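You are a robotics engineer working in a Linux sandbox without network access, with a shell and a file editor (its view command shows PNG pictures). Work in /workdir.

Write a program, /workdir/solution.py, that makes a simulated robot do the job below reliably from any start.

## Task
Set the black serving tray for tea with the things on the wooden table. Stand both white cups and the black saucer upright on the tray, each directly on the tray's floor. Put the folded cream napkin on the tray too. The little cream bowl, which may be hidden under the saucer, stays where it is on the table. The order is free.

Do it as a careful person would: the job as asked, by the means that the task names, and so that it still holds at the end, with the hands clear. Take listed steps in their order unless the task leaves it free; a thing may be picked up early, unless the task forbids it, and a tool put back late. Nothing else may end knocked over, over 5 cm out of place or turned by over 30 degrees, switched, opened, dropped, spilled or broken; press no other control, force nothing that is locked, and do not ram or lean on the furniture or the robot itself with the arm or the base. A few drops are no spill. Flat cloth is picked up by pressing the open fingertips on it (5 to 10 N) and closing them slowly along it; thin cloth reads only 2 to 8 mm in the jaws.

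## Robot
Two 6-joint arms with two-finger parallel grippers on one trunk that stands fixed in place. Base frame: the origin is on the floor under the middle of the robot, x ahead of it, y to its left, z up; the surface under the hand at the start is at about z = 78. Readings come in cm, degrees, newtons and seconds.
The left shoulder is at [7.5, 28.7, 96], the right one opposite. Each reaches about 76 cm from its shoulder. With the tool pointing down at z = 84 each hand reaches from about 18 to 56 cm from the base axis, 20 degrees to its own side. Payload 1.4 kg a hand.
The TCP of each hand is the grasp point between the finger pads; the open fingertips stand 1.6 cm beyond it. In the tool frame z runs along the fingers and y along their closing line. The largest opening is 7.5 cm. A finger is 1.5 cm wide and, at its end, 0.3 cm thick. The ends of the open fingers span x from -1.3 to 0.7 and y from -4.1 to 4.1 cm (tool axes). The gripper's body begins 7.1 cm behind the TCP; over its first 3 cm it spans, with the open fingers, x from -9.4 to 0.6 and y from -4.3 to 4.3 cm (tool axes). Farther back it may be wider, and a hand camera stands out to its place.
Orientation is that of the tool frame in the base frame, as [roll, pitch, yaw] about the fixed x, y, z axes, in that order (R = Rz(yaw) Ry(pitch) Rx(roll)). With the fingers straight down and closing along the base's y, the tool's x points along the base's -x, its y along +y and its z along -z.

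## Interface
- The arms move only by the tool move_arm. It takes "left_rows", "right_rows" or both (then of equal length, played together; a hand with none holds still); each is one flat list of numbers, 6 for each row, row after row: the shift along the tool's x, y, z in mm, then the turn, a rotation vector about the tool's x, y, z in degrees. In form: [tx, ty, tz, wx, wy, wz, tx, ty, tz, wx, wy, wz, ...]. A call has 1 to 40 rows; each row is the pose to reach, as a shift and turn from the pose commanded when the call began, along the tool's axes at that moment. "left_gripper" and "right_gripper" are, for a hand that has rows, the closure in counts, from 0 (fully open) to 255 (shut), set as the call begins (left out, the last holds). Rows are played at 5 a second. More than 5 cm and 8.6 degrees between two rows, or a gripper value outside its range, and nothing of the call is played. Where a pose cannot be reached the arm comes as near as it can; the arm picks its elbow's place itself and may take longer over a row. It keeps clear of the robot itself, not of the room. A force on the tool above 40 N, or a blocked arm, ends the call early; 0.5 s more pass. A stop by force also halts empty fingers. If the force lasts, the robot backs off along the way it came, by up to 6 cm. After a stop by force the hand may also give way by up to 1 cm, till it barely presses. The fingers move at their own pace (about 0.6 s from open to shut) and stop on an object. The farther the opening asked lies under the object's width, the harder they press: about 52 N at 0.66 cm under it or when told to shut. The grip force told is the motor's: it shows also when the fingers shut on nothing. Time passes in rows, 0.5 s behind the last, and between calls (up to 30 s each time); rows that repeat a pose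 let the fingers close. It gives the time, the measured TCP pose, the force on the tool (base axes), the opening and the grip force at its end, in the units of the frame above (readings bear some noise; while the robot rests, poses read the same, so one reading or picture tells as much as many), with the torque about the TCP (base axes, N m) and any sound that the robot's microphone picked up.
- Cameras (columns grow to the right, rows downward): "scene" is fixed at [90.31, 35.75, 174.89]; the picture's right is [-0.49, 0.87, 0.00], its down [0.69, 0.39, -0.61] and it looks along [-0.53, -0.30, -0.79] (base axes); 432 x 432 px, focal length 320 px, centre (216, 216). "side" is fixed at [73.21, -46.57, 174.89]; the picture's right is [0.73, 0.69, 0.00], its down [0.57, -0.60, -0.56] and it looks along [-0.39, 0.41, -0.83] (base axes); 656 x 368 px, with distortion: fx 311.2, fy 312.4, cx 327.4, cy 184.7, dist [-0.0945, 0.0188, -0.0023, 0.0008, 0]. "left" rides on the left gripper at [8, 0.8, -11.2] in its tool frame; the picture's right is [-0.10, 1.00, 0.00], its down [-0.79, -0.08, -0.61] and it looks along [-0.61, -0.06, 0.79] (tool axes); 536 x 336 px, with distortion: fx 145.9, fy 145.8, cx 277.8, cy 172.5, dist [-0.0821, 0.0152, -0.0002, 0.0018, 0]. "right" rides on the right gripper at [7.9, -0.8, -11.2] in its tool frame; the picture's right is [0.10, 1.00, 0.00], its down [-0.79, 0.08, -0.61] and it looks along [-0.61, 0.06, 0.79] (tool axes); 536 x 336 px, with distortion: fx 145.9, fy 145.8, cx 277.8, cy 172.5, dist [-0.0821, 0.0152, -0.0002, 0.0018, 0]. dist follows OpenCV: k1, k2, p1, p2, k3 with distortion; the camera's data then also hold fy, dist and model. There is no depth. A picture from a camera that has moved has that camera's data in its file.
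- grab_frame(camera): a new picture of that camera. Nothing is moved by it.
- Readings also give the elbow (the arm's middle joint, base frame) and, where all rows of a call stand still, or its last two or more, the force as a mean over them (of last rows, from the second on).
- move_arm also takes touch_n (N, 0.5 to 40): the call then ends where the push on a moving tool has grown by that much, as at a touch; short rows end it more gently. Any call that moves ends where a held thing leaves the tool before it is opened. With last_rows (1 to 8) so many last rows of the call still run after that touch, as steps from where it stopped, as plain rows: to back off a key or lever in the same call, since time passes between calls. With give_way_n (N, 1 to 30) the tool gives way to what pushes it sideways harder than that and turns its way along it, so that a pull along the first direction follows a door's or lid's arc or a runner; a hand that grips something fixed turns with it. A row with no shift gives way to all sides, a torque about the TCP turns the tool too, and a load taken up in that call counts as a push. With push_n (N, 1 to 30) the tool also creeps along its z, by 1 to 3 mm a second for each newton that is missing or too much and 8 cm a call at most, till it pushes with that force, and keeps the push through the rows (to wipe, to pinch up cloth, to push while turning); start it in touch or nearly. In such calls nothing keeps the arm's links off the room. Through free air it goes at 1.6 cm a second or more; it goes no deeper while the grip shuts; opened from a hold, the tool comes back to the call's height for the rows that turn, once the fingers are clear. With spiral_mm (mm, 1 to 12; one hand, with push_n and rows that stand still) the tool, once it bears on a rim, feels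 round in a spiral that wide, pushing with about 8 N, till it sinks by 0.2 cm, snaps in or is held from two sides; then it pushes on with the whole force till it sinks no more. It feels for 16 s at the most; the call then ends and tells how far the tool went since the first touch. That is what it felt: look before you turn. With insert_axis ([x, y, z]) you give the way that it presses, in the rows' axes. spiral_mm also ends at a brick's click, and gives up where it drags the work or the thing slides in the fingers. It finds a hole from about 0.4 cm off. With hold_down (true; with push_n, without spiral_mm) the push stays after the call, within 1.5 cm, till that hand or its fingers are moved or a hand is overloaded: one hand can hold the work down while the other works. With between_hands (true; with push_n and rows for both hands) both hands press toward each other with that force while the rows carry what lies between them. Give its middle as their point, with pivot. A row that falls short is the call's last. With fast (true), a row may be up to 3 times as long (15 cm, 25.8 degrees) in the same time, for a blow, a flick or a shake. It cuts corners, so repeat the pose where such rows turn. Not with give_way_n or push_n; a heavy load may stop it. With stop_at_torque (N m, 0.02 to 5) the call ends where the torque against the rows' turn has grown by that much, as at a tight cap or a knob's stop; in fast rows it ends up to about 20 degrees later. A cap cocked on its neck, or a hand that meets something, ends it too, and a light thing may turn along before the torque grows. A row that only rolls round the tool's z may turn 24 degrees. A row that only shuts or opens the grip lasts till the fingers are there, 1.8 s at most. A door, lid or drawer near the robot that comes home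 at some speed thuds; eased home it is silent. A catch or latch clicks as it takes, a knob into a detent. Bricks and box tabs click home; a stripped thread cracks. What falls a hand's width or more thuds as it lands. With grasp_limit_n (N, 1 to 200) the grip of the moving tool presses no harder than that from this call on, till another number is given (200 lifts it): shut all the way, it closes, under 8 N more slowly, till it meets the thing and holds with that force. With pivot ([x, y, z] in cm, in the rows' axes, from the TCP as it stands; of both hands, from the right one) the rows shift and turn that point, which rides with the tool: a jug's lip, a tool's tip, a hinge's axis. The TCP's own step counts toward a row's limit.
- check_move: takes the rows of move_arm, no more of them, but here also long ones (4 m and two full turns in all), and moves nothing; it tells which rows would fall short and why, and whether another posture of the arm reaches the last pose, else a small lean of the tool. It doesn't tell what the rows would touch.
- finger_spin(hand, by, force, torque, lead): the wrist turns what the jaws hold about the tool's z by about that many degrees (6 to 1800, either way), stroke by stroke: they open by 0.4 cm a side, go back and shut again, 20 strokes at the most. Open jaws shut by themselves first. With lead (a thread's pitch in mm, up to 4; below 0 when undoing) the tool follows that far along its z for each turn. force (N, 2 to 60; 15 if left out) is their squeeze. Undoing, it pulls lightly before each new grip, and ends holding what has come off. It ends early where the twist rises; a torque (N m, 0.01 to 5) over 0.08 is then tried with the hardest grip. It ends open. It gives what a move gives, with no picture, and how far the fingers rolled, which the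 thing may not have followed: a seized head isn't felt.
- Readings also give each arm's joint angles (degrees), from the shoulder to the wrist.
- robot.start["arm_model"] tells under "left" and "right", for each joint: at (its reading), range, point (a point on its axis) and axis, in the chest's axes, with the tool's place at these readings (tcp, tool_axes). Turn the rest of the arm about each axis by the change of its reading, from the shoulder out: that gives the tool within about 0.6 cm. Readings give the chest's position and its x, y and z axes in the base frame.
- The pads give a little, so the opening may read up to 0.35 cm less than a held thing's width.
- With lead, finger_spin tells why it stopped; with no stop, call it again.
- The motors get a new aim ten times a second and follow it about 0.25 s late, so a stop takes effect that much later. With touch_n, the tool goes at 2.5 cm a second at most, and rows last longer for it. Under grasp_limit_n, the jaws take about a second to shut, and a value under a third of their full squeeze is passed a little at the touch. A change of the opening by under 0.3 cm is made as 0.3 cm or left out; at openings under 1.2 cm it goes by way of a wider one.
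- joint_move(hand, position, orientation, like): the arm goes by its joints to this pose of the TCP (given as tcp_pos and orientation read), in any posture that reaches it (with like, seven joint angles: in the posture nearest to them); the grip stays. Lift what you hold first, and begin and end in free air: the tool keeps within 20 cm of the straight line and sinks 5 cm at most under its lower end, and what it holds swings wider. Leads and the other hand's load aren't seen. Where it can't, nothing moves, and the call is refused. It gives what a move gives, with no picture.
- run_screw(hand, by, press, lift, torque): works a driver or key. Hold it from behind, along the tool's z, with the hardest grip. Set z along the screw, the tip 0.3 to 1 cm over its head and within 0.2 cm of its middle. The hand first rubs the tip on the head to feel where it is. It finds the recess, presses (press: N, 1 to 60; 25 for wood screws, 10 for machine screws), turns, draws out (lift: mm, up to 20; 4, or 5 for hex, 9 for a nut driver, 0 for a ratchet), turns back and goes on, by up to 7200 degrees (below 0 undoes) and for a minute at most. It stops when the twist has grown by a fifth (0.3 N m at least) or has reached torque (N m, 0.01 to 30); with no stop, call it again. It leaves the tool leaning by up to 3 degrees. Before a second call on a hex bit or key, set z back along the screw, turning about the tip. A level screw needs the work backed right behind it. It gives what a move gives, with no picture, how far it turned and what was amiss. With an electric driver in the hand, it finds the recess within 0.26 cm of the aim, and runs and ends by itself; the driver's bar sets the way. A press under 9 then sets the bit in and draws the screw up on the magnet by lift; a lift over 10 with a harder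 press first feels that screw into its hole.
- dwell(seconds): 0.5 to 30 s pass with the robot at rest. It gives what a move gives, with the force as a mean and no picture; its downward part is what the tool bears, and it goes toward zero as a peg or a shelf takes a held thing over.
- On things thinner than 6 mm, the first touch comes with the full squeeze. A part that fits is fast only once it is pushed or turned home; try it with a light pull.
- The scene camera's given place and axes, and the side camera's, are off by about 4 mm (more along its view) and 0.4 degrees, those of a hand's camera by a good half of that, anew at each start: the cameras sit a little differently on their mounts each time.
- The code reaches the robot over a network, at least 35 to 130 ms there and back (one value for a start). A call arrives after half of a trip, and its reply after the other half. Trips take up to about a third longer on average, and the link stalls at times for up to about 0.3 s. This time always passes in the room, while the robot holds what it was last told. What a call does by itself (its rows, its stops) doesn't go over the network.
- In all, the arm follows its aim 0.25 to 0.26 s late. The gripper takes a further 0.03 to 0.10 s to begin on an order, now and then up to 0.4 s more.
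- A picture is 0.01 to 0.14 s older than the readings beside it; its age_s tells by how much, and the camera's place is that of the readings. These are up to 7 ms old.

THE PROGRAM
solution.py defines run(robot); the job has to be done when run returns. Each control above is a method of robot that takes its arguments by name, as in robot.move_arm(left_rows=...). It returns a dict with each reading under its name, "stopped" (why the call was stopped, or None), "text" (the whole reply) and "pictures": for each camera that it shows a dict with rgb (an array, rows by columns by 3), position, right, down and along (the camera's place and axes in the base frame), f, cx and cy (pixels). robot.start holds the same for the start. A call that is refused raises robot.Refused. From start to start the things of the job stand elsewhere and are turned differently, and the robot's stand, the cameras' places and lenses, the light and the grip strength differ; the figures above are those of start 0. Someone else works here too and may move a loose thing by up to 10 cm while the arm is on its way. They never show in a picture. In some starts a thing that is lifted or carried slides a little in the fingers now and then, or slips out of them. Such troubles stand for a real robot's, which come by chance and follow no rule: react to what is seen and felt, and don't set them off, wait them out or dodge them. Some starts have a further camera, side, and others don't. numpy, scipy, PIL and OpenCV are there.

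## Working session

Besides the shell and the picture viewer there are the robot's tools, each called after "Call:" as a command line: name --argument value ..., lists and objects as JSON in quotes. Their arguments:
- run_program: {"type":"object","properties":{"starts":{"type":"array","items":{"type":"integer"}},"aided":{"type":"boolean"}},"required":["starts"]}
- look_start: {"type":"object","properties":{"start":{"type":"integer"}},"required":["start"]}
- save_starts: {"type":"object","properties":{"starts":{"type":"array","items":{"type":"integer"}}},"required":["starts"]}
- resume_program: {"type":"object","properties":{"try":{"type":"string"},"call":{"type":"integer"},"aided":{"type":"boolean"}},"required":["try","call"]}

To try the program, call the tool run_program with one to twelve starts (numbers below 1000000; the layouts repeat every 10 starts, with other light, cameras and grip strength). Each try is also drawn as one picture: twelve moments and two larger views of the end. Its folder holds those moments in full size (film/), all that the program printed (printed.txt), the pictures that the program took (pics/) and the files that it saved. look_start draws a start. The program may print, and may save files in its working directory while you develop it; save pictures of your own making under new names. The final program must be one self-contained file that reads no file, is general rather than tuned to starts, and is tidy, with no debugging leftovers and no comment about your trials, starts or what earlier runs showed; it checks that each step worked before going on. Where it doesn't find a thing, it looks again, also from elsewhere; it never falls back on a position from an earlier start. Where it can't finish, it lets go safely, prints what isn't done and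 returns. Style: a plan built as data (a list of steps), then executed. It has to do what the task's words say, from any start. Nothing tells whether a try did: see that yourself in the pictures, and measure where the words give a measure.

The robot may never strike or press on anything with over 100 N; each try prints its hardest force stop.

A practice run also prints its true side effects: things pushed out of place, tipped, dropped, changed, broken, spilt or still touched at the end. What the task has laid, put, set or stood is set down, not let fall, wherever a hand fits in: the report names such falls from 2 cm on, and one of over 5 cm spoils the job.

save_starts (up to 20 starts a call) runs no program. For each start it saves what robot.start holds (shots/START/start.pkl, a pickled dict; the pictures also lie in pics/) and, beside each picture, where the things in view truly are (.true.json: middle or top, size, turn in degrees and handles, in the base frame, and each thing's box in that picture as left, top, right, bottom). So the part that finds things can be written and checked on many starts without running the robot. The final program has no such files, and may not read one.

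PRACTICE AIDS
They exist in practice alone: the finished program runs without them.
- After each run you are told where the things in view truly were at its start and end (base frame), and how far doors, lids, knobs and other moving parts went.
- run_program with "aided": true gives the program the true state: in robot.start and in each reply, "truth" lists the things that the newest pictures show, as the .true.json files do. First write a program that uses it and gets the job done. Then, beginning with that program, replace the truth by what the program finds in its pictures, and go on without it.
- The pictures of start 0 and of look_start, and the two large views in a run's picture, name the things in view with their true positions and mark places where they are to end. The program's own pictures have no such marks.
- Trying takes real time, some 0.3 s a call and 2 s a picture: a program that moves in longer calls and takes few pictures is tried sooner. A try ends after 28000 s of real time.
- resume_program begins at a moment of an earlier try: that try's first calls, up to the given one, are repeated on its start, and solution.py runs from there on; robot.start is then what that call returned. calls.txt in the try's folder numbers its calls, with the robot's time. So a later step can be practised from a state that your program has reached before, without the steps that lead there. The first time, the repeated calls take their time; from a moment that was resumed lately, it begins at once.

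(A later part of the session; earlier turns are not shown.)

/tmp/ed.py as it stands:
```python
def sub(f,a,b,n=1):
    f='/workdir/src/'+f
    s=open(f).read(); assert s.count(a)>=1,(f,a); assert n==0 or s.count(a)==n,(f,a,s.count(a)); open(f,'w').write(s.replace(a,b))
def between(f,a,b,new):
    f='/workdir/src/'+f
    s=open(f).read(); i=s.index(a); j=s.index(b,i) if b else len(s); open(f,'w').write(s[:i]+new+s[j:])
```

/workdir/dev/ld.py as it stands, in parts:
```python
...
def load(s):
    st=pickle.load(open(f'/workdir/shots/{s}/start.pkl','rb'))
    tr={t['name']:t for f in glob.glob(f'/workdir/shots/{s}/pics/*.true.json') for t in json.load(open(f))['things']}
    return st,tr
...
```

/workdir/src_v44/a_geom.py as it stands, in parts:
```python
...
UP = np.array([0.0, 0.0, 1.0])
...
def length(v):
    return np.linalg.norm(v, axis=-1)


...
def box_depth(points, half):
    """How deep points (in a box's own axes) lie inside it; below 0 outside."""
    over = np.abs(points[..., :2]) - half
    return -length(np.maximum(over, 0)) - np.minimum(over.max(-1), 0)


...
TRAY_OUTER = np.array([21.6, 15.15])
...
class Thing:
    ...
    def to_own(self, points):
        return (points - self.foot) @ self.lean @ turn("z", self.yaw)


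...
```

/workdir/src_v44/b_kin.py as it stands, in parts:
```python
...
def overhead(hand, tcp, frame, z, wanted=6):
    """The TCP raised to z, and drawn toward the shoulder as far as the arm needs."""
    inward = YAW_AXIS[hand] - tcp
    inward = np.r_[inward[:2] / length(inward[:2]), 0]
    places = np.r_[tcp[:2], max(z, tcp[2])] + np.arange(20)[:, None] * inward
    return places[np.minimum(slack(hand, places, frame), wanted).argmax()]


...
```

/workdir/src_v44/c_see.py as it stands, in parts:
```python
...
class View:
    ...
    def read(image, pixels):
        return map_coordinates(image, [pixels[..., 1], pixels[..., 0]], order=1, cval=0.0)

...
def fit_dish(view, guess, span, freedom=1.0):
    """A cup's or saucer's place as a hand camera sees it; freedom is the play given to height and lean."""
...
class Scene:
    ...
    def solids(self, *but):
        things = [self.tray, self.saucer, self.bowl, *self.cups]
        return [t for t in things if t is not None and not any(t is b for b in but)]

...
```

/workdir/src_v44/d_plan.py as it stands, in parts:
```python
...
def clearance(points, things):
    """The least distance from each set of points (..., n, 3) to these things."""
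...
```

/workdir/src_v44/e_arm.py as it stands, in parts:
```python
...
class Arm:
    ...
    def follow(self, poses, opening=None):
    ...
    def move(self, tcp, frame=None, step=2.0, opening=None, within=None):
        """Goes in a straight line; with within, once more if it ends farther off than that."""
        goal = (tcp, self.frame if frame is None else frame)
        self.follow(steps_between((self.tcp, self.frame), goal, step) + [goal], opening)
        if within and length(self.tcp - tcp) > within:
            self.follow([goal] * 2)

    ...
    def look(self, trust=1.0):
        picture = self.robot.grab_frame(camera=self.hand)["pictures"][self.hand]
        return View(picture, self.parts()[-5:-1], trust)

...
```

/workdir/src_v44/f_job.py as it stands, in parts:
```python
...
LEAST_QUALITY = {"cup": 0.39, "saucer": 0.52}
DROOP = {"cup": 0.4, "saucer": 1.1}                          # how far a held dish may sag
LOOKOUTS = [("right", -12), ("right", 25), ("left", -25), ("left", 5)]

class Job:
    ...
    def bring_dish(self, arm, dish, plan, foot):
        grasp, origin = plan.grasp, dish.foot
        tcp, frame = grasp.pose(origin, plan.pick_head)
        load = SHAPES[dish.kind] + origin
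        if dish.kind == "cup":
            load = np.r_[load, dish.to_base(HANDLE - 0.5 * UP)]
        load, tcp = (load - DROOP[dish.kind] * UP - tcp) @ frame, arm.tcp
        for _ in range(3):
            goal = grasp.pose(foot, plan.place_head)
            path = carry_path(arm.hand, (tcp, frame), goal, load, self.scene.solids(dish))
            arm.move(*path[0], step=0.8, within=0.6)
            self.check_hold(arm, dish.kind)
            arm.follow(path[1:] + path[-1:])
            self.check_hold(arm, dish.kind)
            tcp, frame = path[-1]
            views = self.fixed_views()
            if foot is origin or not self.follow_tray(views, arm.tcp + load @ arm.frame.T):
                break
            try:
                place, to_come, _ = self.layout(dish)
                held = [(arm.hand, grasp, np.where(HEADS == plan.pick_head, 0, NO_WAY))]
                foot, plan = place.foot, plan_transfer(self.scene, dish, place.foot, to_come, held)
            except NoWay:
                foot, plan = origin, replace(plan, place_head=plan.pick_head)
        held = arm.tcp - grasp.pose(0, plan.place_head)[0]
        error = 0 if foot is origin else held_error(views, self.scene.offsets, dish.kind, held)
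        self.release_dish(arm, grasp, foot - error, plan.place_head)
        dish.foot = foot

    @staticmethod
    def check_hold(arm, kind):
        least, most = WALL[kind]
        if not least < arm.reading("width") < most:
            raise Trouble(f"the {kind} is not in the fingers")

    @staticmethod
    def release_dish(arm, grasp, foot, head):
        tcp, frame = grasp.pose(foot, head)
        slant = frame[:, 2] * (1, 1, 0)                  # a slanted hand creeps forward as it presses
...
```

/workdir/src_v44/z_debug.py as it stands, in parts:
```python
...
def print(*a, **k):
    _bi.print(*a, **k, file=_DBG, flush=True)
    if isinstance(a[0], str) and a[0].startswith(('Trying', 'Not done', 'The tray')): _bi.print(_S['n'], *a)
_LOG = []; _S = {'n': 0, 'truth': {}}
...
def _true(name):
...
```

```bash
cd /workdir; cat > /tmp/sl.py <<'EOF'
import glob,re,numpy as np
rows=[]
for f in sorted(glob.glob('runs/03[0-9]_*/dbg.txt')+glob.glob('runs/0[45]*/dbg.txt')):
    L=open(f).read().split('\n'); cur=None; pos={}
    for i,l in enumerate(L):
        for n,v in re.findall(r'\[(large cup|small cup|saucer) \[(.*?)\]\]',l): pos[n]=np.array(v.split(),float); last=n
        m=re.match(r'(\d+) [lr] (\S+) t\d+ \[(.*?)\] el\d+ Fz (\S+) w (\S+)',l)
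        if not m: continue
        who,tcp,w=m.group(2),np.array(m.group(3).split(),float),float(m.group(5))
        if who=='grip<pick_dish': cur=dict(f=f.split('/')[1],n=m.group(1),w0=w,z0=tcp[2],seq=[]); rows.append(cur)
        elif cur is not None and ('bring_dish' in who or who=='move<release_dish') and w<1.4 and pos:
            if 'name' not in cur: cur['name']=last
            p=pos[cur['name']]; cur['seq'].append((who[:9],w,round(tcp[2]-p[2],1),p[2],p[-1]))
        else: 
            if 'pick_dish' not in who: cur=None
for kind in ('cup','saucer'):
    R=[r for r in rows if kind in r.get('name','') and r['seq']]
    out=[r for r in R if max(abs(s[1]-r['w0']) for s in r['seq'])>0.03 or np.ptp([s[2] for s in r['seq']])>0.7 or (kind=='cup' and max(s[2] for s in r['seq'])>6.2)]
    rest=[r for r in R if r not in out]
    print(kind,len(R),'odd',len(out),'normal hang',np.percentile([r['seq'][-1][2] for r in rest],[0,5,50,95,100]),'w0',np.percentile([r['w0'] for r in rest],[0,5,50,95,100]))
    for r in out: print(' ',r['f'][:3]+r['f'][9:],r['n'],r['name'][:2],'w0 %.2f z0 %.1f'%(r['w0'],r['z0']),' '.join('%s:%.2f/%.1f/%d°'%(s[0][0] if s[0]!='move<rele' else 'R',s[1],s[2],s[4]) for s in r['seq']))
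EOF
python3 /tmp/sl.py | cut -c1-150 | head -120
```

```text
cup 175 odd 67 normal hang [4.1   4.4   5.3   5.965 6.   ] w0 [0.57  0.59  0.68  0.806 1.08 ]
  03150 45 la w0 0.53 z0 84.3 m:0.48/7.1/3° m:0.48/7.0/3° b:0.39/8.1/7° R:0.39/7.9/7° R:0.39/7.7/7°
  03151 11 sm w0 0.62 z0 82.7 m:0.62/4.9/1° m:0.62/4.8/1° b:0.54/7.5/3°
  03151 48 sm w0 0.74 z0 84.6 m:0.74/4.6/3° b:0.00/9.0/0°
  03152 18 la w0 0.68 z0 83.3 m:0.68/5.7/1° b:0.68/5.5/2° b:1.38/8.2/8° g:0.48/8.1/7°
  03153 36 la w0 1.13 z0 84.6 m:1.13/6.7/4° m:1.13/6.9/2° b:1.13/6.1/4° R:1.13/5.8/3°
  03154 10 la w0 0.69 z0 83.2 m:0.69/5.3/1° b:0.66/5.6/5° b:1.35/10.0/0° g:0.00/10.1/0°
  03154 26 sm w0 0.79 z0 82.2 m:0.76/4.5/4° m:0.69/4.6/3° b:0.69/4.3/2° R:0.69/4.2/2°
  03155 17 sm w0 0.80 z0 82.5 m:0.80/4.7/2° m:0.80/4.8/2° b:0.80/4.6/1° b:1.39/7.6/6° g:0.32/7.5/8°
  03155 57 sm w0 0.87 z0 83.7 m:0.76/4.2/9° m:0.76/4.2/9° b:0.76/4.0/9° R:0.76/4.0/9° R:0.76/3.8/9°
  03155 98 sm w0 0.97 z0 82.3 m:0.93/4.4/3° m:0.93/4.5/4° b:0.93/4.5/3° R:0.91/4.5/3° R:0.91/4.5/3°
  03156 10 la w0 0.71 z0 82.8 m:0.71/5.1/3° b:0.66/4.8/6° b:1.36/10.2/52° g:0.00/10.6/46°
  037200 82 la w0 0.75 z0 83.0 m:0.75/5.1/1° b:0.69/5.2/3° R:0.69/5.2/3°
  037201 83 la w0 0.68 z0 83.5 m:0.68/5.7/1° b:0.65/6.0/7° R:0.65/6.0/6°
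  037205 77 sm w0 0.75 z0 82.6 m:0.71/5.0/4° m:0.71/5.0/4° b:0.71/5.0/3° R:0.71/5.1/3°
  037206 78 la w0 0.63 z0 82.8 m:0.63/5.0/8° m:0.63/4.9/8° b:0.63/4.2/6° R:0.63/4.1/9° R:0.63/4.2/10°
  037207 95 sm w0 0.74 z0 82.5 m:0.00/8.8/0°
  037207 107 sm w0 0.76 z0 82.9 m:0.74/5.2/5° m:0.74/5.0/3° b:0.00/10.0/4°
  037207 121 sm w0 0.69 z0 82.6 m:0.69/4.7/1° b:0.64/4.8/4° R:0.64/4.7/4°
  037208 104 la w0 0.96 z0 83.4 m:0.88/5.6/6° b:0.88/5.7/3° R:0.88/5.6/3°
  037214 121 sm w0 0.75 z0 82.3 m:0.61/5.1/2° m:0.61/5.3/2° b:0.65/4.7/7° R:0.65/4.6/7°
  03820 99 sm w0 0.76 z0 82.6 m:0.72/5.0/2° b:0.68/4.7/7° R:0.68/4.6/7°
  038223 77 la w0 0.73 z0 83.4 m:0.61/6.7/4° b:0.61/6.8/5° R:0.61/6.7/6°
  038225 82 sm w0 0.75 z0 82.4 m:0.72/4.5/1° m:0.72/4.6/2° b:0.72/4.6/1° R:0.72/4.6/1°
  038225 100 la w0 0.67 z0 83.5 m:0.64/5.8/3° b:0.64/5.9/2° R:0.64/5.7/2°
  038226 71 la w0 0.67 z0 82.6 m:0.64/5.0/5° b:0.64/4.7/4° R:0.64/4.8/4° R:0.64/4.7/5°
  038228 85 la w0 0.80 z0 83.3 m:0.77/5.6/5° b:0.77/5.5/2° R:0.77/5.5/1°
  0391031 59 sm w0 0.70 z0 82.9 m:0.66/5.2/4° m:0.66/5.1/3° b:0.66/5.2/2° R:0.66/5.2/2°
  0391031 76 la w0 0.70 z0 83.4 m:0.66/5.6/1° b:0.66/6.0/4° R:0.66/5.8/4°
  0391035 72 sm w0 0.73 z0 82.4 m:0.70/4.6/2° m:0.70/4.7/1° b:0.70/4.7/1° R:0.70/4.7/1°
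  0391035 90 la w0 0.73 z0 83.2 m:0.70/5.4/2° b:0.70/5.2/1° R:0.70/5.3/1°
  0391076 86 la w0 0.63 z0 82.5 m:0.63/4.7/7° m:0.63/4.5/8° b:0.62/3.8/7° R:0.62/3.9/10°
  0391083 96 sm w0 0.83 z0 82.7 m:0.79/4.9/2° b:0.79/5.4/4° R:0.79/5.4/4° R:0.79/5.5/3°
  03934 75 sm w0 0.67 z0 82.6 m:0.67/4.7/4° m:0.67/4.8/2° b:0.64/4.7/3° R:0.64/4.6/3°
  040233 121 sm w0 0.81 z0 82.6 m:0.78/4.8/2° m:0.78/4.9/3° b:0.78/5.2/3° R:0.78/5.2/4°
  040234 81 sm w0 0.68 z0 82.5 m:0.65/4.6/3° m:0.65/4.7/2° b:0.65/4.5/4° R:0.65/4.3/4° R:0.65/4.4/3°
  040234 101 la w0 0.60 z0 83.0 m:0.60/5.1/1° b:0.60/6.4/4° R:0.57/6.4/3°
  040236 90 la w0 0.82 z0 83.5 m:0.80/5.8/5° m:0.80/5.7/3° b:0.80/4.8/4° R:0.80/4.8/7°
  040237 93 sm w0 0.81 z0 82.4 m:0.78/4.7/2° b:0.78/5.0/3° R:0.78/4.8/3°
  040238 74 la w0 0.81 z0 83.2 m:0.78/5.5/5° b:0.78/5.4/2° R:0.78/5.5/2° R:0.78/5.5/1°
  040240 81 sm w0 0.67 z0 82.9 m:0.53/6.6/10°
  040240 94 sm w0 0.77 z0 82.5 m:0.74/4.9/3° b:0.69/4.9/6° R:0.69/4.8/7°
  040240 113 la w0 0.57 z0 83.0 m:0.57/5.1/2° b:0.00/9.1/5°
  040240 127 la w0 0.63 z0 82.7 m:0.63/4.8/1° b:0.63/4.1/5° R:0.63/4.0/6°
  040241 84 sm w0 0.68 z0 82.6 m:0.68/4.8/1° m:0.68/4.9/1° b:0.68/5.4/4° R:0.68/5.5/4°
  042242 83 sm w0 0.61 z0 82.5 m:0.61/4.8/2° m:0.55/5.8/3° b:0.56/5.9/5° R:0.56/5.9/6°
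  042245 117 sm w0 0.73 z0 82.3 m:0.73/4.6/4° m:0.73/4.6/3° b:0.70/4.7/2° R:0.70/4.8/3°
  042245 150 la w0 0.63 z0 83.5 m:0.63/5.7/2° b:0.35/8.5/15°
  042245 165 la w0 0.59 z0 83.2 m:0.59/5.4/1° b:0.00/10.5/10°
  042246 84 sm w0 0.61 z0 82.8 m:0.61/4.9/3° b:0.57/5.5/4° R:0.57/5.5/4°
  042246 103 la w0 0.63 z0 82.5 m:0.63/4.5/2° b:0.63/3.9/8° b:0.63/3.4/10° R:0.63/3.5/10°
  042247 126 sm w0 0.67 z0 82.6 m:0.67/4.8/1° m:0.67/4.7/1° b:0.67/5.2/4° R:0.63/5.3/3°
  042249 97 la w0 0.72 z0 83.2 m:0.72/5.2/0° b:0.67/4.9/4° R:0.67/4.9/3°
  043252 86 sm w0 0.84 z0 82.4 m:0.82/4.9/6° m:0.82/4.8/5° b:0.73/5.1/6° R:0.73/5.1/6°
  043256 98 la w0 0.65 z0 82.8 m:0.65/4.9/1° b:0.62/4.7/4° R:0.62/4.7/4°
  043256 117 sm w0 0.73 z0 82.7 m:0.70/5.1/3° b:0.70/5.2/3° R:0.70/5.3/3°
  043257 81 la w0 0.66 z0 83.8 m:0.00/9.9/0°
  043257 112 sm w0 0.73 z0 82.4 m:0.69/4.6/2° b:0.63/6.0/4° R:0.63/6.1/4°
  043258 96 la w0 0.81 z0 83.4 m:0.78/5.6/3° b:0.78/5.4/0° R:0.78/5.5/1°
  043259 86 sm w0 0.77 z0 82.5 m:0.77/4.8/3° b:0.77/4.7/2° R:0.72/4.8/5°
  043259 104 la w0 0.79 z0 83.1 m:0.00/9.2/0°
  043259 121 la w0 0.67 z0 83.6 m:0.67/5.8/1° b:0.58/6.2/10° R:0.58/6.2/10°
  043260 110 sm w0 0.68 z0 82.8 m:0.68/5.1/5° m:0.68/5.0/4° b:0.60/6.1/5°
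  043260 125 sm w0 0.68 z0 82.9 m:0.65/5.2/6° m:0.65/5.1/5° b:0.65/5.2/5° R:0.65/5.1/6° R:0.65/5.2/5°
  046409 8 la w0 0.73 z0 85.1 m:0.73/7.0/3° m:0.73/7.0/1° b:0.73/5.8/5° R:0.73/5.7/6°
  047404 87 sm w0 0.77 z0 82.2 m:0.73/4.4/4° m:0.73/4.4/3° b:0.73/4.2/3° R:0.73/4.0/3°
  048404 76 sm w0 0.61 z0 83.1 m:0.61/5.3/3° m:0.61/5.2/1° b:0.61/4.8/3° R:0.61/4.5/4°
  050412 8 la w0 0.73 z0 83.1 m:0.59/7.1/4° m:0.59/7.1/4° b:0.53/7.4/4° R:0.53/7.3/4°
saucer 90 odd 44 normal hang [1.1  1.25 1.95 2.7  2.9 ] w0 [0.45   0.46   0.52   0.6925 0.78  ]
  03043 42 sa w0 0.49 z0 80.6 m:0.49/3.1/7° m:0.49/2.8/4° b:0.49/2.4/6° R:0.49/2.6/6°
  03044 11 sa w0 0.55 z0 83.7 m:0.55/2.9/5° m:0.55/2.9/5° b:0.50/2.5/3°
  03046 11 sa w0 0.66 z0 82.8 m:0.66/2.0/6° m:0.66/2.0/5° b:0.66/1.0/4°
  037200 11 sa w0 0.51 z0 82.4 m:0.48/2.3/6° m:0.48/1.9/4° b:0.48/1.8/7° R:0.48/1.9/6° R:0.48/1.7/4°
  037201 11 sa w0 0.85 z0 82.5 m:0.80/2.6/14° m:0.80/2.5/12° b:0.80/2.9/12° R:0.80/2.8/12°
  037206 11 sa w0 0.66 z0 82.8 m:0.66/2.1/7° m:0.66/2.0/5° b:0.66/0.8/3° R:0.66/0.7/4°
  037207 11 sa w0 0.51 z0 82.1 m:0.51/1.6/4° m:0.51/1.5/3° b:0.51/2.2/6° R:0.51/2.2/5°
  037208 19 sa w0 0.62 z0 82.4 m:0.60/2.4/11° m:0.60/2.2/9° b:0.60/3.1/14° R:0.60/2.8/10°
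  037209 10 sa w0 0.59 z0 81.8 m:0.59/1.3/7° m:0.59/0.9/5° b:0.59/2.3/6° R:0.59/2.2/6°
  03820 10 sa w0 0.52 z0 82.5 m:0.52/2.3/8° m:0.52/2.0/5° b:0.48/1.9/6° R:0.48/1.8/6° R:0.48/1.7/3°
  038223 9 sa w0 0.59 z0 83.0 m:0.58/2.6/7° m:0.58/2.4/4° b:0.48/2.5/2° R:0.48/2.4/1°
  038224 9 sa w0 0.64 z0 82.0 m:0.62/1.6/8° m:0.62/1.3/5° b:0.64/3.0/7° R:0.64/2.8/6° R:0.64/2.8/6°
  038225 10 sa w0 0.64 z0 82.3 m:0.64/2.3/11° m:0.64/2.0/8° b:0.64/1.5/8° R:0.64/1.7/7°
  038226 10 sa w0 0.62 z0 82.9 m:0.62/2.2/6° m:0.62/2.0/5° b:0.62/0.8/4° R:0.62/0.9/5°
  038228 10 sa w0 0.74 z0 82.3 m:0.70/2.3/10° m:0.70/2.0/7° b:0.70/2.9/11° R:0.69/2.9/9°
  038229 9 sa w0 0.70 z0 81.8 m:0.64/1.5/9° m:0.64/1.3/7° b:0.64/2.5/8° R:0.64/2.4/7°
  03834 10 sa w0 0.72 z0 83.6 m:0.70/3.1/10° m:0.70/2.9/8° b:0.70/2.6/6° R:0.70/2.5/6° R:0.70/2.4/6°
  0391008 10 sa w0 0.60 z0 82.4 m:0.62/2.0/5° m:0.62/1.8/3° b:0.62/3.0/8° R:0.62/2.9/5°
  0391016 10 sa w0 0.81 z0 82.8 m:0.78/2.5/15° m:0.78/2.1/11° b:0.78/1.3/10° R:0.78/1.1/9°
  0391031 10 sa w0 0.62 z0 82.7 m:0.59/2.6/9° m:0.59/2.3/6° b:0.47/3.0/6° R:0.47/2.9/5°
  0391035 10 sa w0 0.59 z0 82.5 m:0.59/2.4/10° m:0.59/2.1/7° b:0.59/1.6/7° R:0.59/1.7/6°
  0391065 9 sa w0 0.57 z0 82.3 m:0.57/2.2/6° m:0.57/1.9/4° b:0.57/1.5/3° R:0.57/1.6/3°
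  0391076 10 sa w0 0.60 z0 83.0 m:0.60/2.2/5° m:0.60/2.0/3° b:0.60/0.8/3° R:0.60/0.7/5°
  039224 10 sa w0 0.62 z0 82.6 m:0.59/2.3/7° m:0.59/2.0/5° b:0.59/1.0/4° R:0.59/0.9/4°
  039227 10 sa w0 0.47 z0 82.2 m:0.47/1.9/4° m:0.47/1.6/3° b:0.47/2.4/6° R:0.47/2.5/6°
  03934 10 sa w0 0.58 z0 82.5 m:0.58/2.1/8° m:0.58/1.9/6° b:0.46/0.9/1° R:0.46/0.9/1°
  040231 10 sa w0 0.68 z0 83.0 m:0.65/2.8/8° m:0.65/2.6/7° b:0.00/6.9/21°
  040231 36 sa w0 0.48 z0 81.2 m:0.48/3.7/4° m:0.48/3.3/2° b:0.48/2.6/3° R:0.48/2.2/4°
  040233 10 sa w0 0.68 z0 83.0 m:0.65/2.7/8° m:0.65/2.4/6° b:0.65/2.5/6° R:0.65/2.6/6°
  040234 11 sa w0 0.47 z0 82.1 m:0.47/1.8/5° m:0.47/1.5/3° b:0.47/1.1/3° R:0.47/1.0/3°
  040236 11 sa w0 0.59 z0 82.7 m:0.59/2.1/2° m:0.59/1.9/1° b:0.59/0.8/2° R:0.59/0.7/3°
  040238 11 sa w0 1.06 z0 82.9 m:1.03/2.6/11° m:1.03/2.5/9° b:1.03/2.4/8° R:1.03/2.2/7°
  040240 11 sa w0 0.56 z0 82.5 m:0.55/2.1/5° m:0.55/1.8/3° b:0.49/1.7/6° R:0.49/1.8/5° R:0.49/1.7/2°
  042243 42 sa w0 0.53 z0 80.6 m:0.53/3.0/2° m:0.53/2.6/3° b:0.53/2.3/6° R:0.53/2.3/4°
  042246 11 sa w0 0.82 z0 82.7 m:0.78/2.2/12° m:0.78/2.1/10° b:0.78/1.2/9°
  042247 61 sa w0 0.55 z0 79.8 m:0.55/2.1/5° m:0.55/2.0/4° b:0.52/2.5/2° R:0.52/2.3/3°
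  042248 11 sa w0 0.65 z0 82.1 m:0.62/2.2/8° m:0.62/1.9/4° b:0.62/2.1/5°
  042249 10 sa w0 0.62 z0 81.8 m:0.62/1.4/7° m:0.62/1.0/5° b:0.62/1.9/5°
  042251 39 sa w0 0.60 z0 81.2 m:0.60/3.6/4° m:0.60/3.4/2° b:0.60/2.4/3° R:0.60/2.2/3°
  043252 11 sa w0 0.59 z0 82.4 m:0.59/2.4/7° m:0.59/2.1/5° b:0.48/1.8/5° R:0.48/1.9/4°
  043253 10 sa w0 0.58 z0 83.0 m:0.54/2.7/8° m:0.54/2.5/6° b:0.54/2.5/6° R:0.54/2.5/6°
  043254 11 sa w0 0.72 z0 83.7 m:0.69/3.2/11° m:0.69/3.1/9° b:0.69/2.8/8° R:0.69/2.7/8°
  043256 11 sa w0 0.70 z0 82.7 m:0.68/2.2/9° m:0.68/2.1/7° b:0.68/1.0/6° R:0.68/0.8/6°
  043258 11 sa w0 0.76 z0 83.2 m:0.57/3.1/7° m:0.57/2.9/6° b:0.51/2.9/4° R:0.51/2.7/3°
```

```bash
cd /workdir; python3 - <<'EOF'
import pickle
L=pickle.load(open('runs/050_start412/log.pkl','rb'))
for e in L:
    if e[0]=='move': print(e[1],list(e[2].get('pictures',{}).keys()),'truth' in e[2], [list(p.keys()) for p in e[2].get('pictures',{}).values()][:1])
EOF
ls -la runs/050_start412/log.pkl runs/043_start257/log.pkl; df -h /workdir | tail -1
```

```text
3 [] True []
5 [] True []
7 [] True []
8 [] True []
9 [] True []
10 [] True []
11 [] True []
14 [] True []
15 [] True []
16 [] True []
17 [] True []
18 [] True []
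19 [] True []
-rw-r--r-- 1 agent agent 22785008 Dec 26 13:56 runs/043_start257/log.pkl
-rw-r--r-- 1 agent agent  4991903 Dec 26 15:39 runs/050_start412/log.pkl
/dev/vda        252G   11G   71G  14% /
```

```bash
cd /workdir/src; cat > /tmp/e5.py <<'EOF'
exec(open('/tmp/ed.py').read())
sub('f_job.py', '''            arm.move(*path[0], step=0.8, within=0.6)
            self.check_hold(arm, dish.kind)
            arm.follow(path[1:] + path[-1:])
            self.check_hold(arm, dish.kind)
            tcp, frame = path[-1]
''', '''            arm.move(*path[0], step=0.8, within=0.6)
            self.check_hold(arm, dish.kind)
            if dish.kind == "cup":
                path, grasp, load = self.allow_for_sliding(arm, dish, path, grasp, load)
            arm.follow(path[1:] + path[-1:])
            self.check_hold(arm, dish.kind)
            tcp, frame = path[-1]
''')
sub('f_job.py', '''    @staticmethod
    def check_hold(arm, kind):''', '''    def allow_for_sliding(self, arm, cup, path, grasp, load):
        """Carries a cup up to the first thing that it has to clear, and lifts it by as much as it has slid.

        Returns the rest of the path, the grasp and the load as they are now."""
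        sunk = np.array([tcp + load @ frame.T - MOST_SLIDE * UP for tcp, frame in path[1:]])
        stop = np.argmax([*clearance(sunk, self.scene.solids(cup)) < 0.8, True])
        if stop:
            arm.follow(path[1:stop + 1] + [path[stop]])
        lean = arm.frame @ grasp.frame.T
        foot = arm.tcp - lean @ grasp.offset
        found = fit_dish(arm.look(), Thing("cup", foot - UP, lean=lean), 1.4, 1.6)
        slid = min(foot[2] - found.thing.foot[2], MOST_SLIDE)
        if slid < 0.4 or found.quality < LEAST_QUALITY["cup"]:
            return path[stop:], grasp, load
        path = [(overhead(arm.hand, tcp, frame, tcp[2] + slid, 0), frame) for tcp, frame in path[stop:]]
        arm.move(*path[0], step=0.8)
        return path, replace(grasp, offset=grasp.offset + slid * UP), load - slid * UP @ grasp.frame

    @staticmethod
    def check_hold(arm, kind):''')
sub('f_job.py', '''LOOKOUTS =''', '''MOST_SLIDE = 3.0                                             # how far a cup can slide and still be held
LOOKOUTS =''')
EOF
python3 /tmp/e5.py; cat >> z_debug.py <<'EOF'
_as = Job.allow_for_sliding
def _allow(s, arm, cup, path, grasp, load):
    r = _as(s, arm, cup, path, grasp, load)
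    t = min((_true(n) for n in ('large cup', 'small cup') if _true(n) is not None), key=lambda t: length(t[:2] - arm.tcp[:2]), default=None)
    print('    SLID %.1f' % (r[1].offset[2] - grasp.offset[2]), 'nominal %.1f' % grasp.offset[2], 'true hang', None if t is None else '%.1f foot %.1f depth %.1f' % (arm.tcp[2] - t[2], t[2], box_depth(s.scene.tray.to_own(t[:3]), TRAY_OUTER)), 'left', len(r[0]), 'of', len(path))
    _LOG.append(('slid', _S['n'], grasp.frame, grasp.offset)); return r
Job.allow_for_sliding = _allow
EOF
../dev/mk.sh
```

```text
1853 ../solution.pyTraceback (most recent call last):
  File "<string>", line 1, in <module>
    import ast;ast.parse(open('/workdir/solution.py').read())
               ~~~~~~~~~^^^^^^^^^^^^^^^^^^^^^^^^^^^^^^^^^^^^^
    return compile(source, filename, mode, flags,
                   _feature_version=feature_version, optimize=optimize)
  File "<unknown>", line 1582
    stop = np.argmax([*clearance(sunk, self.scene.solids(cup)) < 0.8, True])
                                                               ^
SyntaxError: invalid syntax
```

Call:
resume_program --try "049_start412" --call 78 --aided true

```text
start 412: the program crashed; ended at 192 s after 0 calls; force stops 0; side effects: none; picture: runs/051_start412/film.png
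truly, at the start (base frame, cm): saucer middle [48.0, -40.0, 82.1], turned -90.0 degrees; tray top [47.1, -0.5, 78.3], turned 14.0 degrees; small cup middle [48.3, 26.9, 81.1], turned 13.0 degrees; large cup middle [32.7, -42.9, 81.4], turned 74.0 degrees; napkin middle [67.9, -33.9, 78.2], its own corners [[66.5, -22.8, 78.1], [67.8, -23.4, 78.4], [66.4, -23.3, 78.2], [68.6, -22.9, 78.2]], 27% lying open; serving tray middle [47.1, -0.5, 79.2], turned 14.0 degrees; tasting bowl middle [48.0, -40.0, 79.5], turned -90.0 degrees
truly, at the end (base frame, cm): saucer middle [56.7, -3.1, 79.4], turned -51.0 degrees; tray top [47.1, -0.5, 78.3], turned 14.0 degrees; small cup middle [56.6, 9.1, 81.4], turned -53.0 degrees; large cup middle [32.7, -42.9, 81.4], turned 74.0 degrees; napkin middle [39.7, 4.9, 78.7], its own corners [[32.3, -3.0, 78.4], [32.0, -1.8, 78.7], [33.0, -2.9, 78.5], [31.2, -1.4, 78.5]], 25% lying open; teaspoon middle [16.5, 61.5, 86.7], turned -4.0 degrees; teaspoon middle [17.0, 66.2, 86.7], turned 3.0 degrees; tasting bowl middle [48.0, -40.0, 79.5], turned -90.0 degrees; sugar bowl lid middle [49.5, 63.5, 93.6], turned -90.0 degrees; sugar bowl middle [49.5, 63.5, 89.2], turned -90.0 degrees
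Traceback (most recent call last):
  File "solution.py", line 1582
    stop = np.argmax([*clearance(sunk, self.scene.solids(cup)) < 0.8, True])
                                                               ^
SyntaxError: invalid syntax
```

```bash
cd /workdir; cut -c1-200 runs/051_start412/dbg.txt | sed -n 4,40p
```

```text
cut: runs/051_start412/dbg.txt: No such file or directory
```

```bash
cd /workdir/src; python3 - <<'EOF'
exec(open('/tmp/ed.py').read())
sub('f_job.py', "np.argmax([*clearance(sunk, self.scene.solids(cup)) < 0.8, True])", "np.argmax(np.r_[clearance(sunk, self.scene.solids(cup)) < 0.8, True])")
EOF
../dev/mk.sh
```

```text
1853 ../solution.py
```

Call:
resume_program --try "049_start412" --call 78 --aided true

```text
start 412: the program ran to its end; ended at 235 s after 22 calls; force stops 0; side effects: none; picture: runs/052_start412/film.png
truly, at the start (base frame, cm): saucer middle [48.0, -40.0, 82.1], turned -90.0 degrees; tray top [47.1, -0.5, 78.3], turned 14.0 degrees; small cup middle [48.3, 26.9, 81.1], turned 13.0 degrees; large cup middle [32.7, -42.9, 81.4], turned 74.0 degrees; napkin middle [67.9, -33.9, 78.2], its own corners [[66.5, -22.8, 78.1], [67.8, -23.4, 78.4], [66.4, -23.3, 78.2], [68.6, -22.9, 78.2]], 27% lying open; serving tray middle [47.1, -0.5, 79.2], turned 14.0 degrees; tasting bowl middle [48.0, -40.0, 79.5], turned -90.0 degrees
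truly, at the end (base frame, cm): saucer middle [56.7, -3.1, 79.4], turned -51.0 degrees; tray top [47.1, -0.5, 78.3], turned 14.0 degrees; small cup middle [56.6, 9.1, 81.4], turned -53.0 degrees; large cup middle [41.1, -7.6, 81.7], turned 69.0 degrees; napkin middle [39.7, 4.9, 78.7], its own corners [[32.3, -3.0, 78.4], [32.0, -1.8, 78.7], [33.0, -2.9, 78.5], [31.2, -1.4, 78.5]], 25% lying open; teaspoon middle [16.5, 61.5, 86.7], turned -4.0 degrees; teaspoon middle [17.0, 66.2, 86.7], turned 3.0 degrees; tasting bowl middle [48.0, -40.0, 79.5], turned -90.0 degrees; sugar bowl lid middle [49.5, 63.5, 93.6], turned -90.0 degrees; sugar bowl middle [49.5, 63.5, 89.2], turned -90.0 degrees
22 The tray is set.
```

```bash
cd /workdir; cut -c1-200 runs/052_start412/dbg.txt | sed -n 4,40p
```

```text
    TRANSFER right tilt 9 [-0.3 -4.3  5.1] 36.0 36.0
3 r swing<travel t202 [ 33.6 -48.2  91.8] el96 Fz -0.6 w 4.38 
    4 PLUMB [1.6 1.2]
    4 DISH [ 32.2 -44.4  78.7] e[-0.1 -0.2  0.7] y1 [-0.6  0. ] q0.67 s0.90
5 r move<pick_dish t204 [ 34.3 -47.7  89. ] el99 Fz 0.5 w 4.38 
    6 DISH [ 32.2 -44.4  78.6] e[-0.1 -0.2  0.6] y1 [-0.6  0.1] q0.65 s0.88
7 r move<pick_dish t206 [ 34.5 -48.   83.5] el105 Fz 1.9 w 4.38 
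8 r grip<pick_dish t210 [ 34.4 -47.9  83.2] el106 Fz 1.0 w 0.7 
    CARRY top 4.5
9 r move<bring_dish t212 [ 34.8 -48.   86.9] el102 Fz -4.3 w 0.66  [large cup [ 33.  -44.3  81.5  67.    1. ]]
10 r allow_for_sliding<bring_dish t215 [ 43.9 -25.5  87.9] el87 Fz -1.7 w 0.63  [large cup [ 41.8 -22.1  82.5  69.    7. ]]
    11 DISH [ 41.6 -22.4  83.1] e[-0.2 -0.4  0.7] y-69 [-3.2  6.4] q0.42 s0.65
    SLID 0.0 nominal 5.2 true hang 5.5 foot 82.5 depth -4.5 left 8 of 22
12 r bring_dish<set_dish t218 [ 42.1 -12.1  87. ] el82 Fz -2.3 w 0.63  [large cup [40.  -8.8 81.5 69.   7. ]]
    HELD [-0.3 -0.   0. ] true e[-0.2  0.3  0.4] y-69
    PLACE [40.4 -8.4 78.3]
15 r move<release_dish t221 [ 42.6 -12.   85.5] el82 Fz -1.2 w 0.63  [large cup [40.5 -8.6 79.8 69.   8. ]]
16 r touch_down<release_dish t224 [ 43.1 -11.8  83.9] el83 Fz 2.9 w 0.63  [large cup [40.9 -8.4 78.3 69.   7. ]]
17 r grip<release_dish t226 [ 43.  -11.8  83.9] el83 Fz 0.6 w 2.42  [large cup [40.6 -8.9 78.3 69.   0. ]]
18 r move<release_dish t229 [ 42.9 -11.9  88.5] el77 Fz -1.9 w 2.42 
19 r move<rise t230 [ 43.1 -11.9  91.9] el70 Fz -1.9 w 2.42 
20 r swing<travel t235 [ 19.3 -46.   98. ] el114 Fz 2.3 w 2.42 
22 | SCENE | tray[46.7 -0.6 78. ] e[-0.4 -0.1  0. ] y-0 | saucer[56.4 -3.2 78.3] e[-0.3 -0.1  0. ] | napkin[38.7  4.9 78.3] e[-0.7 -0.3] h[9.1 5.4] y16 | bowl[ 47.4 -40.1  78. ] e[-0.6 -0.1 -0. ] | cu
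The tray is set.
```

```bash
cd /workdir; ls; ls src dev; wc -l src/*.py; cat dev/mk.sh; cat /tmp/ed.py
```

```text
dev
pics
runs
shots
solution.py
src
src_v21
src_v24
src_v40
src_v41
src_v43
src_v44
start0
dev:
avgtray.py
boxfit.py
cam.py
chk.py
ds.py
e1.py
e10.py
e11.py
e12.py
e2.py
e3.py
e4.py
e5.py
e6.py
e7.py
e8.py
e9.py
ends.py
ends2.py
held.pkl
hs.py
kin.py
ld.py
lean.py
lean2.py
lib0.py
lib1.py
lib2.py
lib3.py
mc.py
mk.sh
mont.py
plumb.py
pr.sh
q1.py
q2.py
rounds.pkl
short.py
solution_v24.py
solution_v41.py
solution_v43.py
solution_v44.py
t1.py
t10.py
t11.py
t12.py
t13.py
t14.py
t15.py
t16.py
t17.py
t18.py
t19.py
t2.py
t20.py
t21.py
t22.py
t23.py
t24.py
t25.py
t26.py
t27.py
t28.py
t29.py
t3.py
t30.py
t31.py
t32.py
t33.py
t34.py
t35.py
t36.py
t37.py
t38.py
t39.py
t4.py
t40.py
t41.py
t42.py
t43.py
t44.py
t45.py
t46.py
t47.py
t5.py
t50.py
t51.py
t52.py
t53.py
t54.py
t55.py
t56.py
t57.py
t58.py
t59.py
t6.py
t7.py
t8.py
t9.py
trays.pkl
tv.py

src:
a_geom.py
b_kin.py
c_see.py
d_plan.py
e_arm.py
f_job.py
z_debug.py
  146 src/a_geom.py
   80 src/b_kin.py
  602 src/c_see.py
  336 src/d_plan.py
  135 src/e_arm.py
  438 src/f_job.py
  116 src/z_debug.py
 1853 total
#!/bin/bash
# mk.sh [clean]
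cd /workdir/src
if [ "$1" = clean ]; then cat [a-y]_*.py > ../solution.py; else cat [a-z]_*.py > ../solution.py; fi
python3 -c "import ast;ast.parse(open('/workdir/solution.py').read())"; python3 -m pyflakes ../solution.py 2>/dev/null; wc -l ../solution.py
def sub(f,a,b,n=1):
    f='/workdir/src/'+f
    s=open(f).read(); assert s.count(a)>=1,(f,a); assert n==0 or s.count(a)==n,(f,a,s.count(a)); open(f,'w').write(s.replace(a,b))
def between(f,a,b,new):
    f='/workdir/src/'+f
    s=open(f).read(); i=s.index(a); j=s.index(b,i) if b else len(s); open(f,'w').write(s[:i]+new+s[j:])
```

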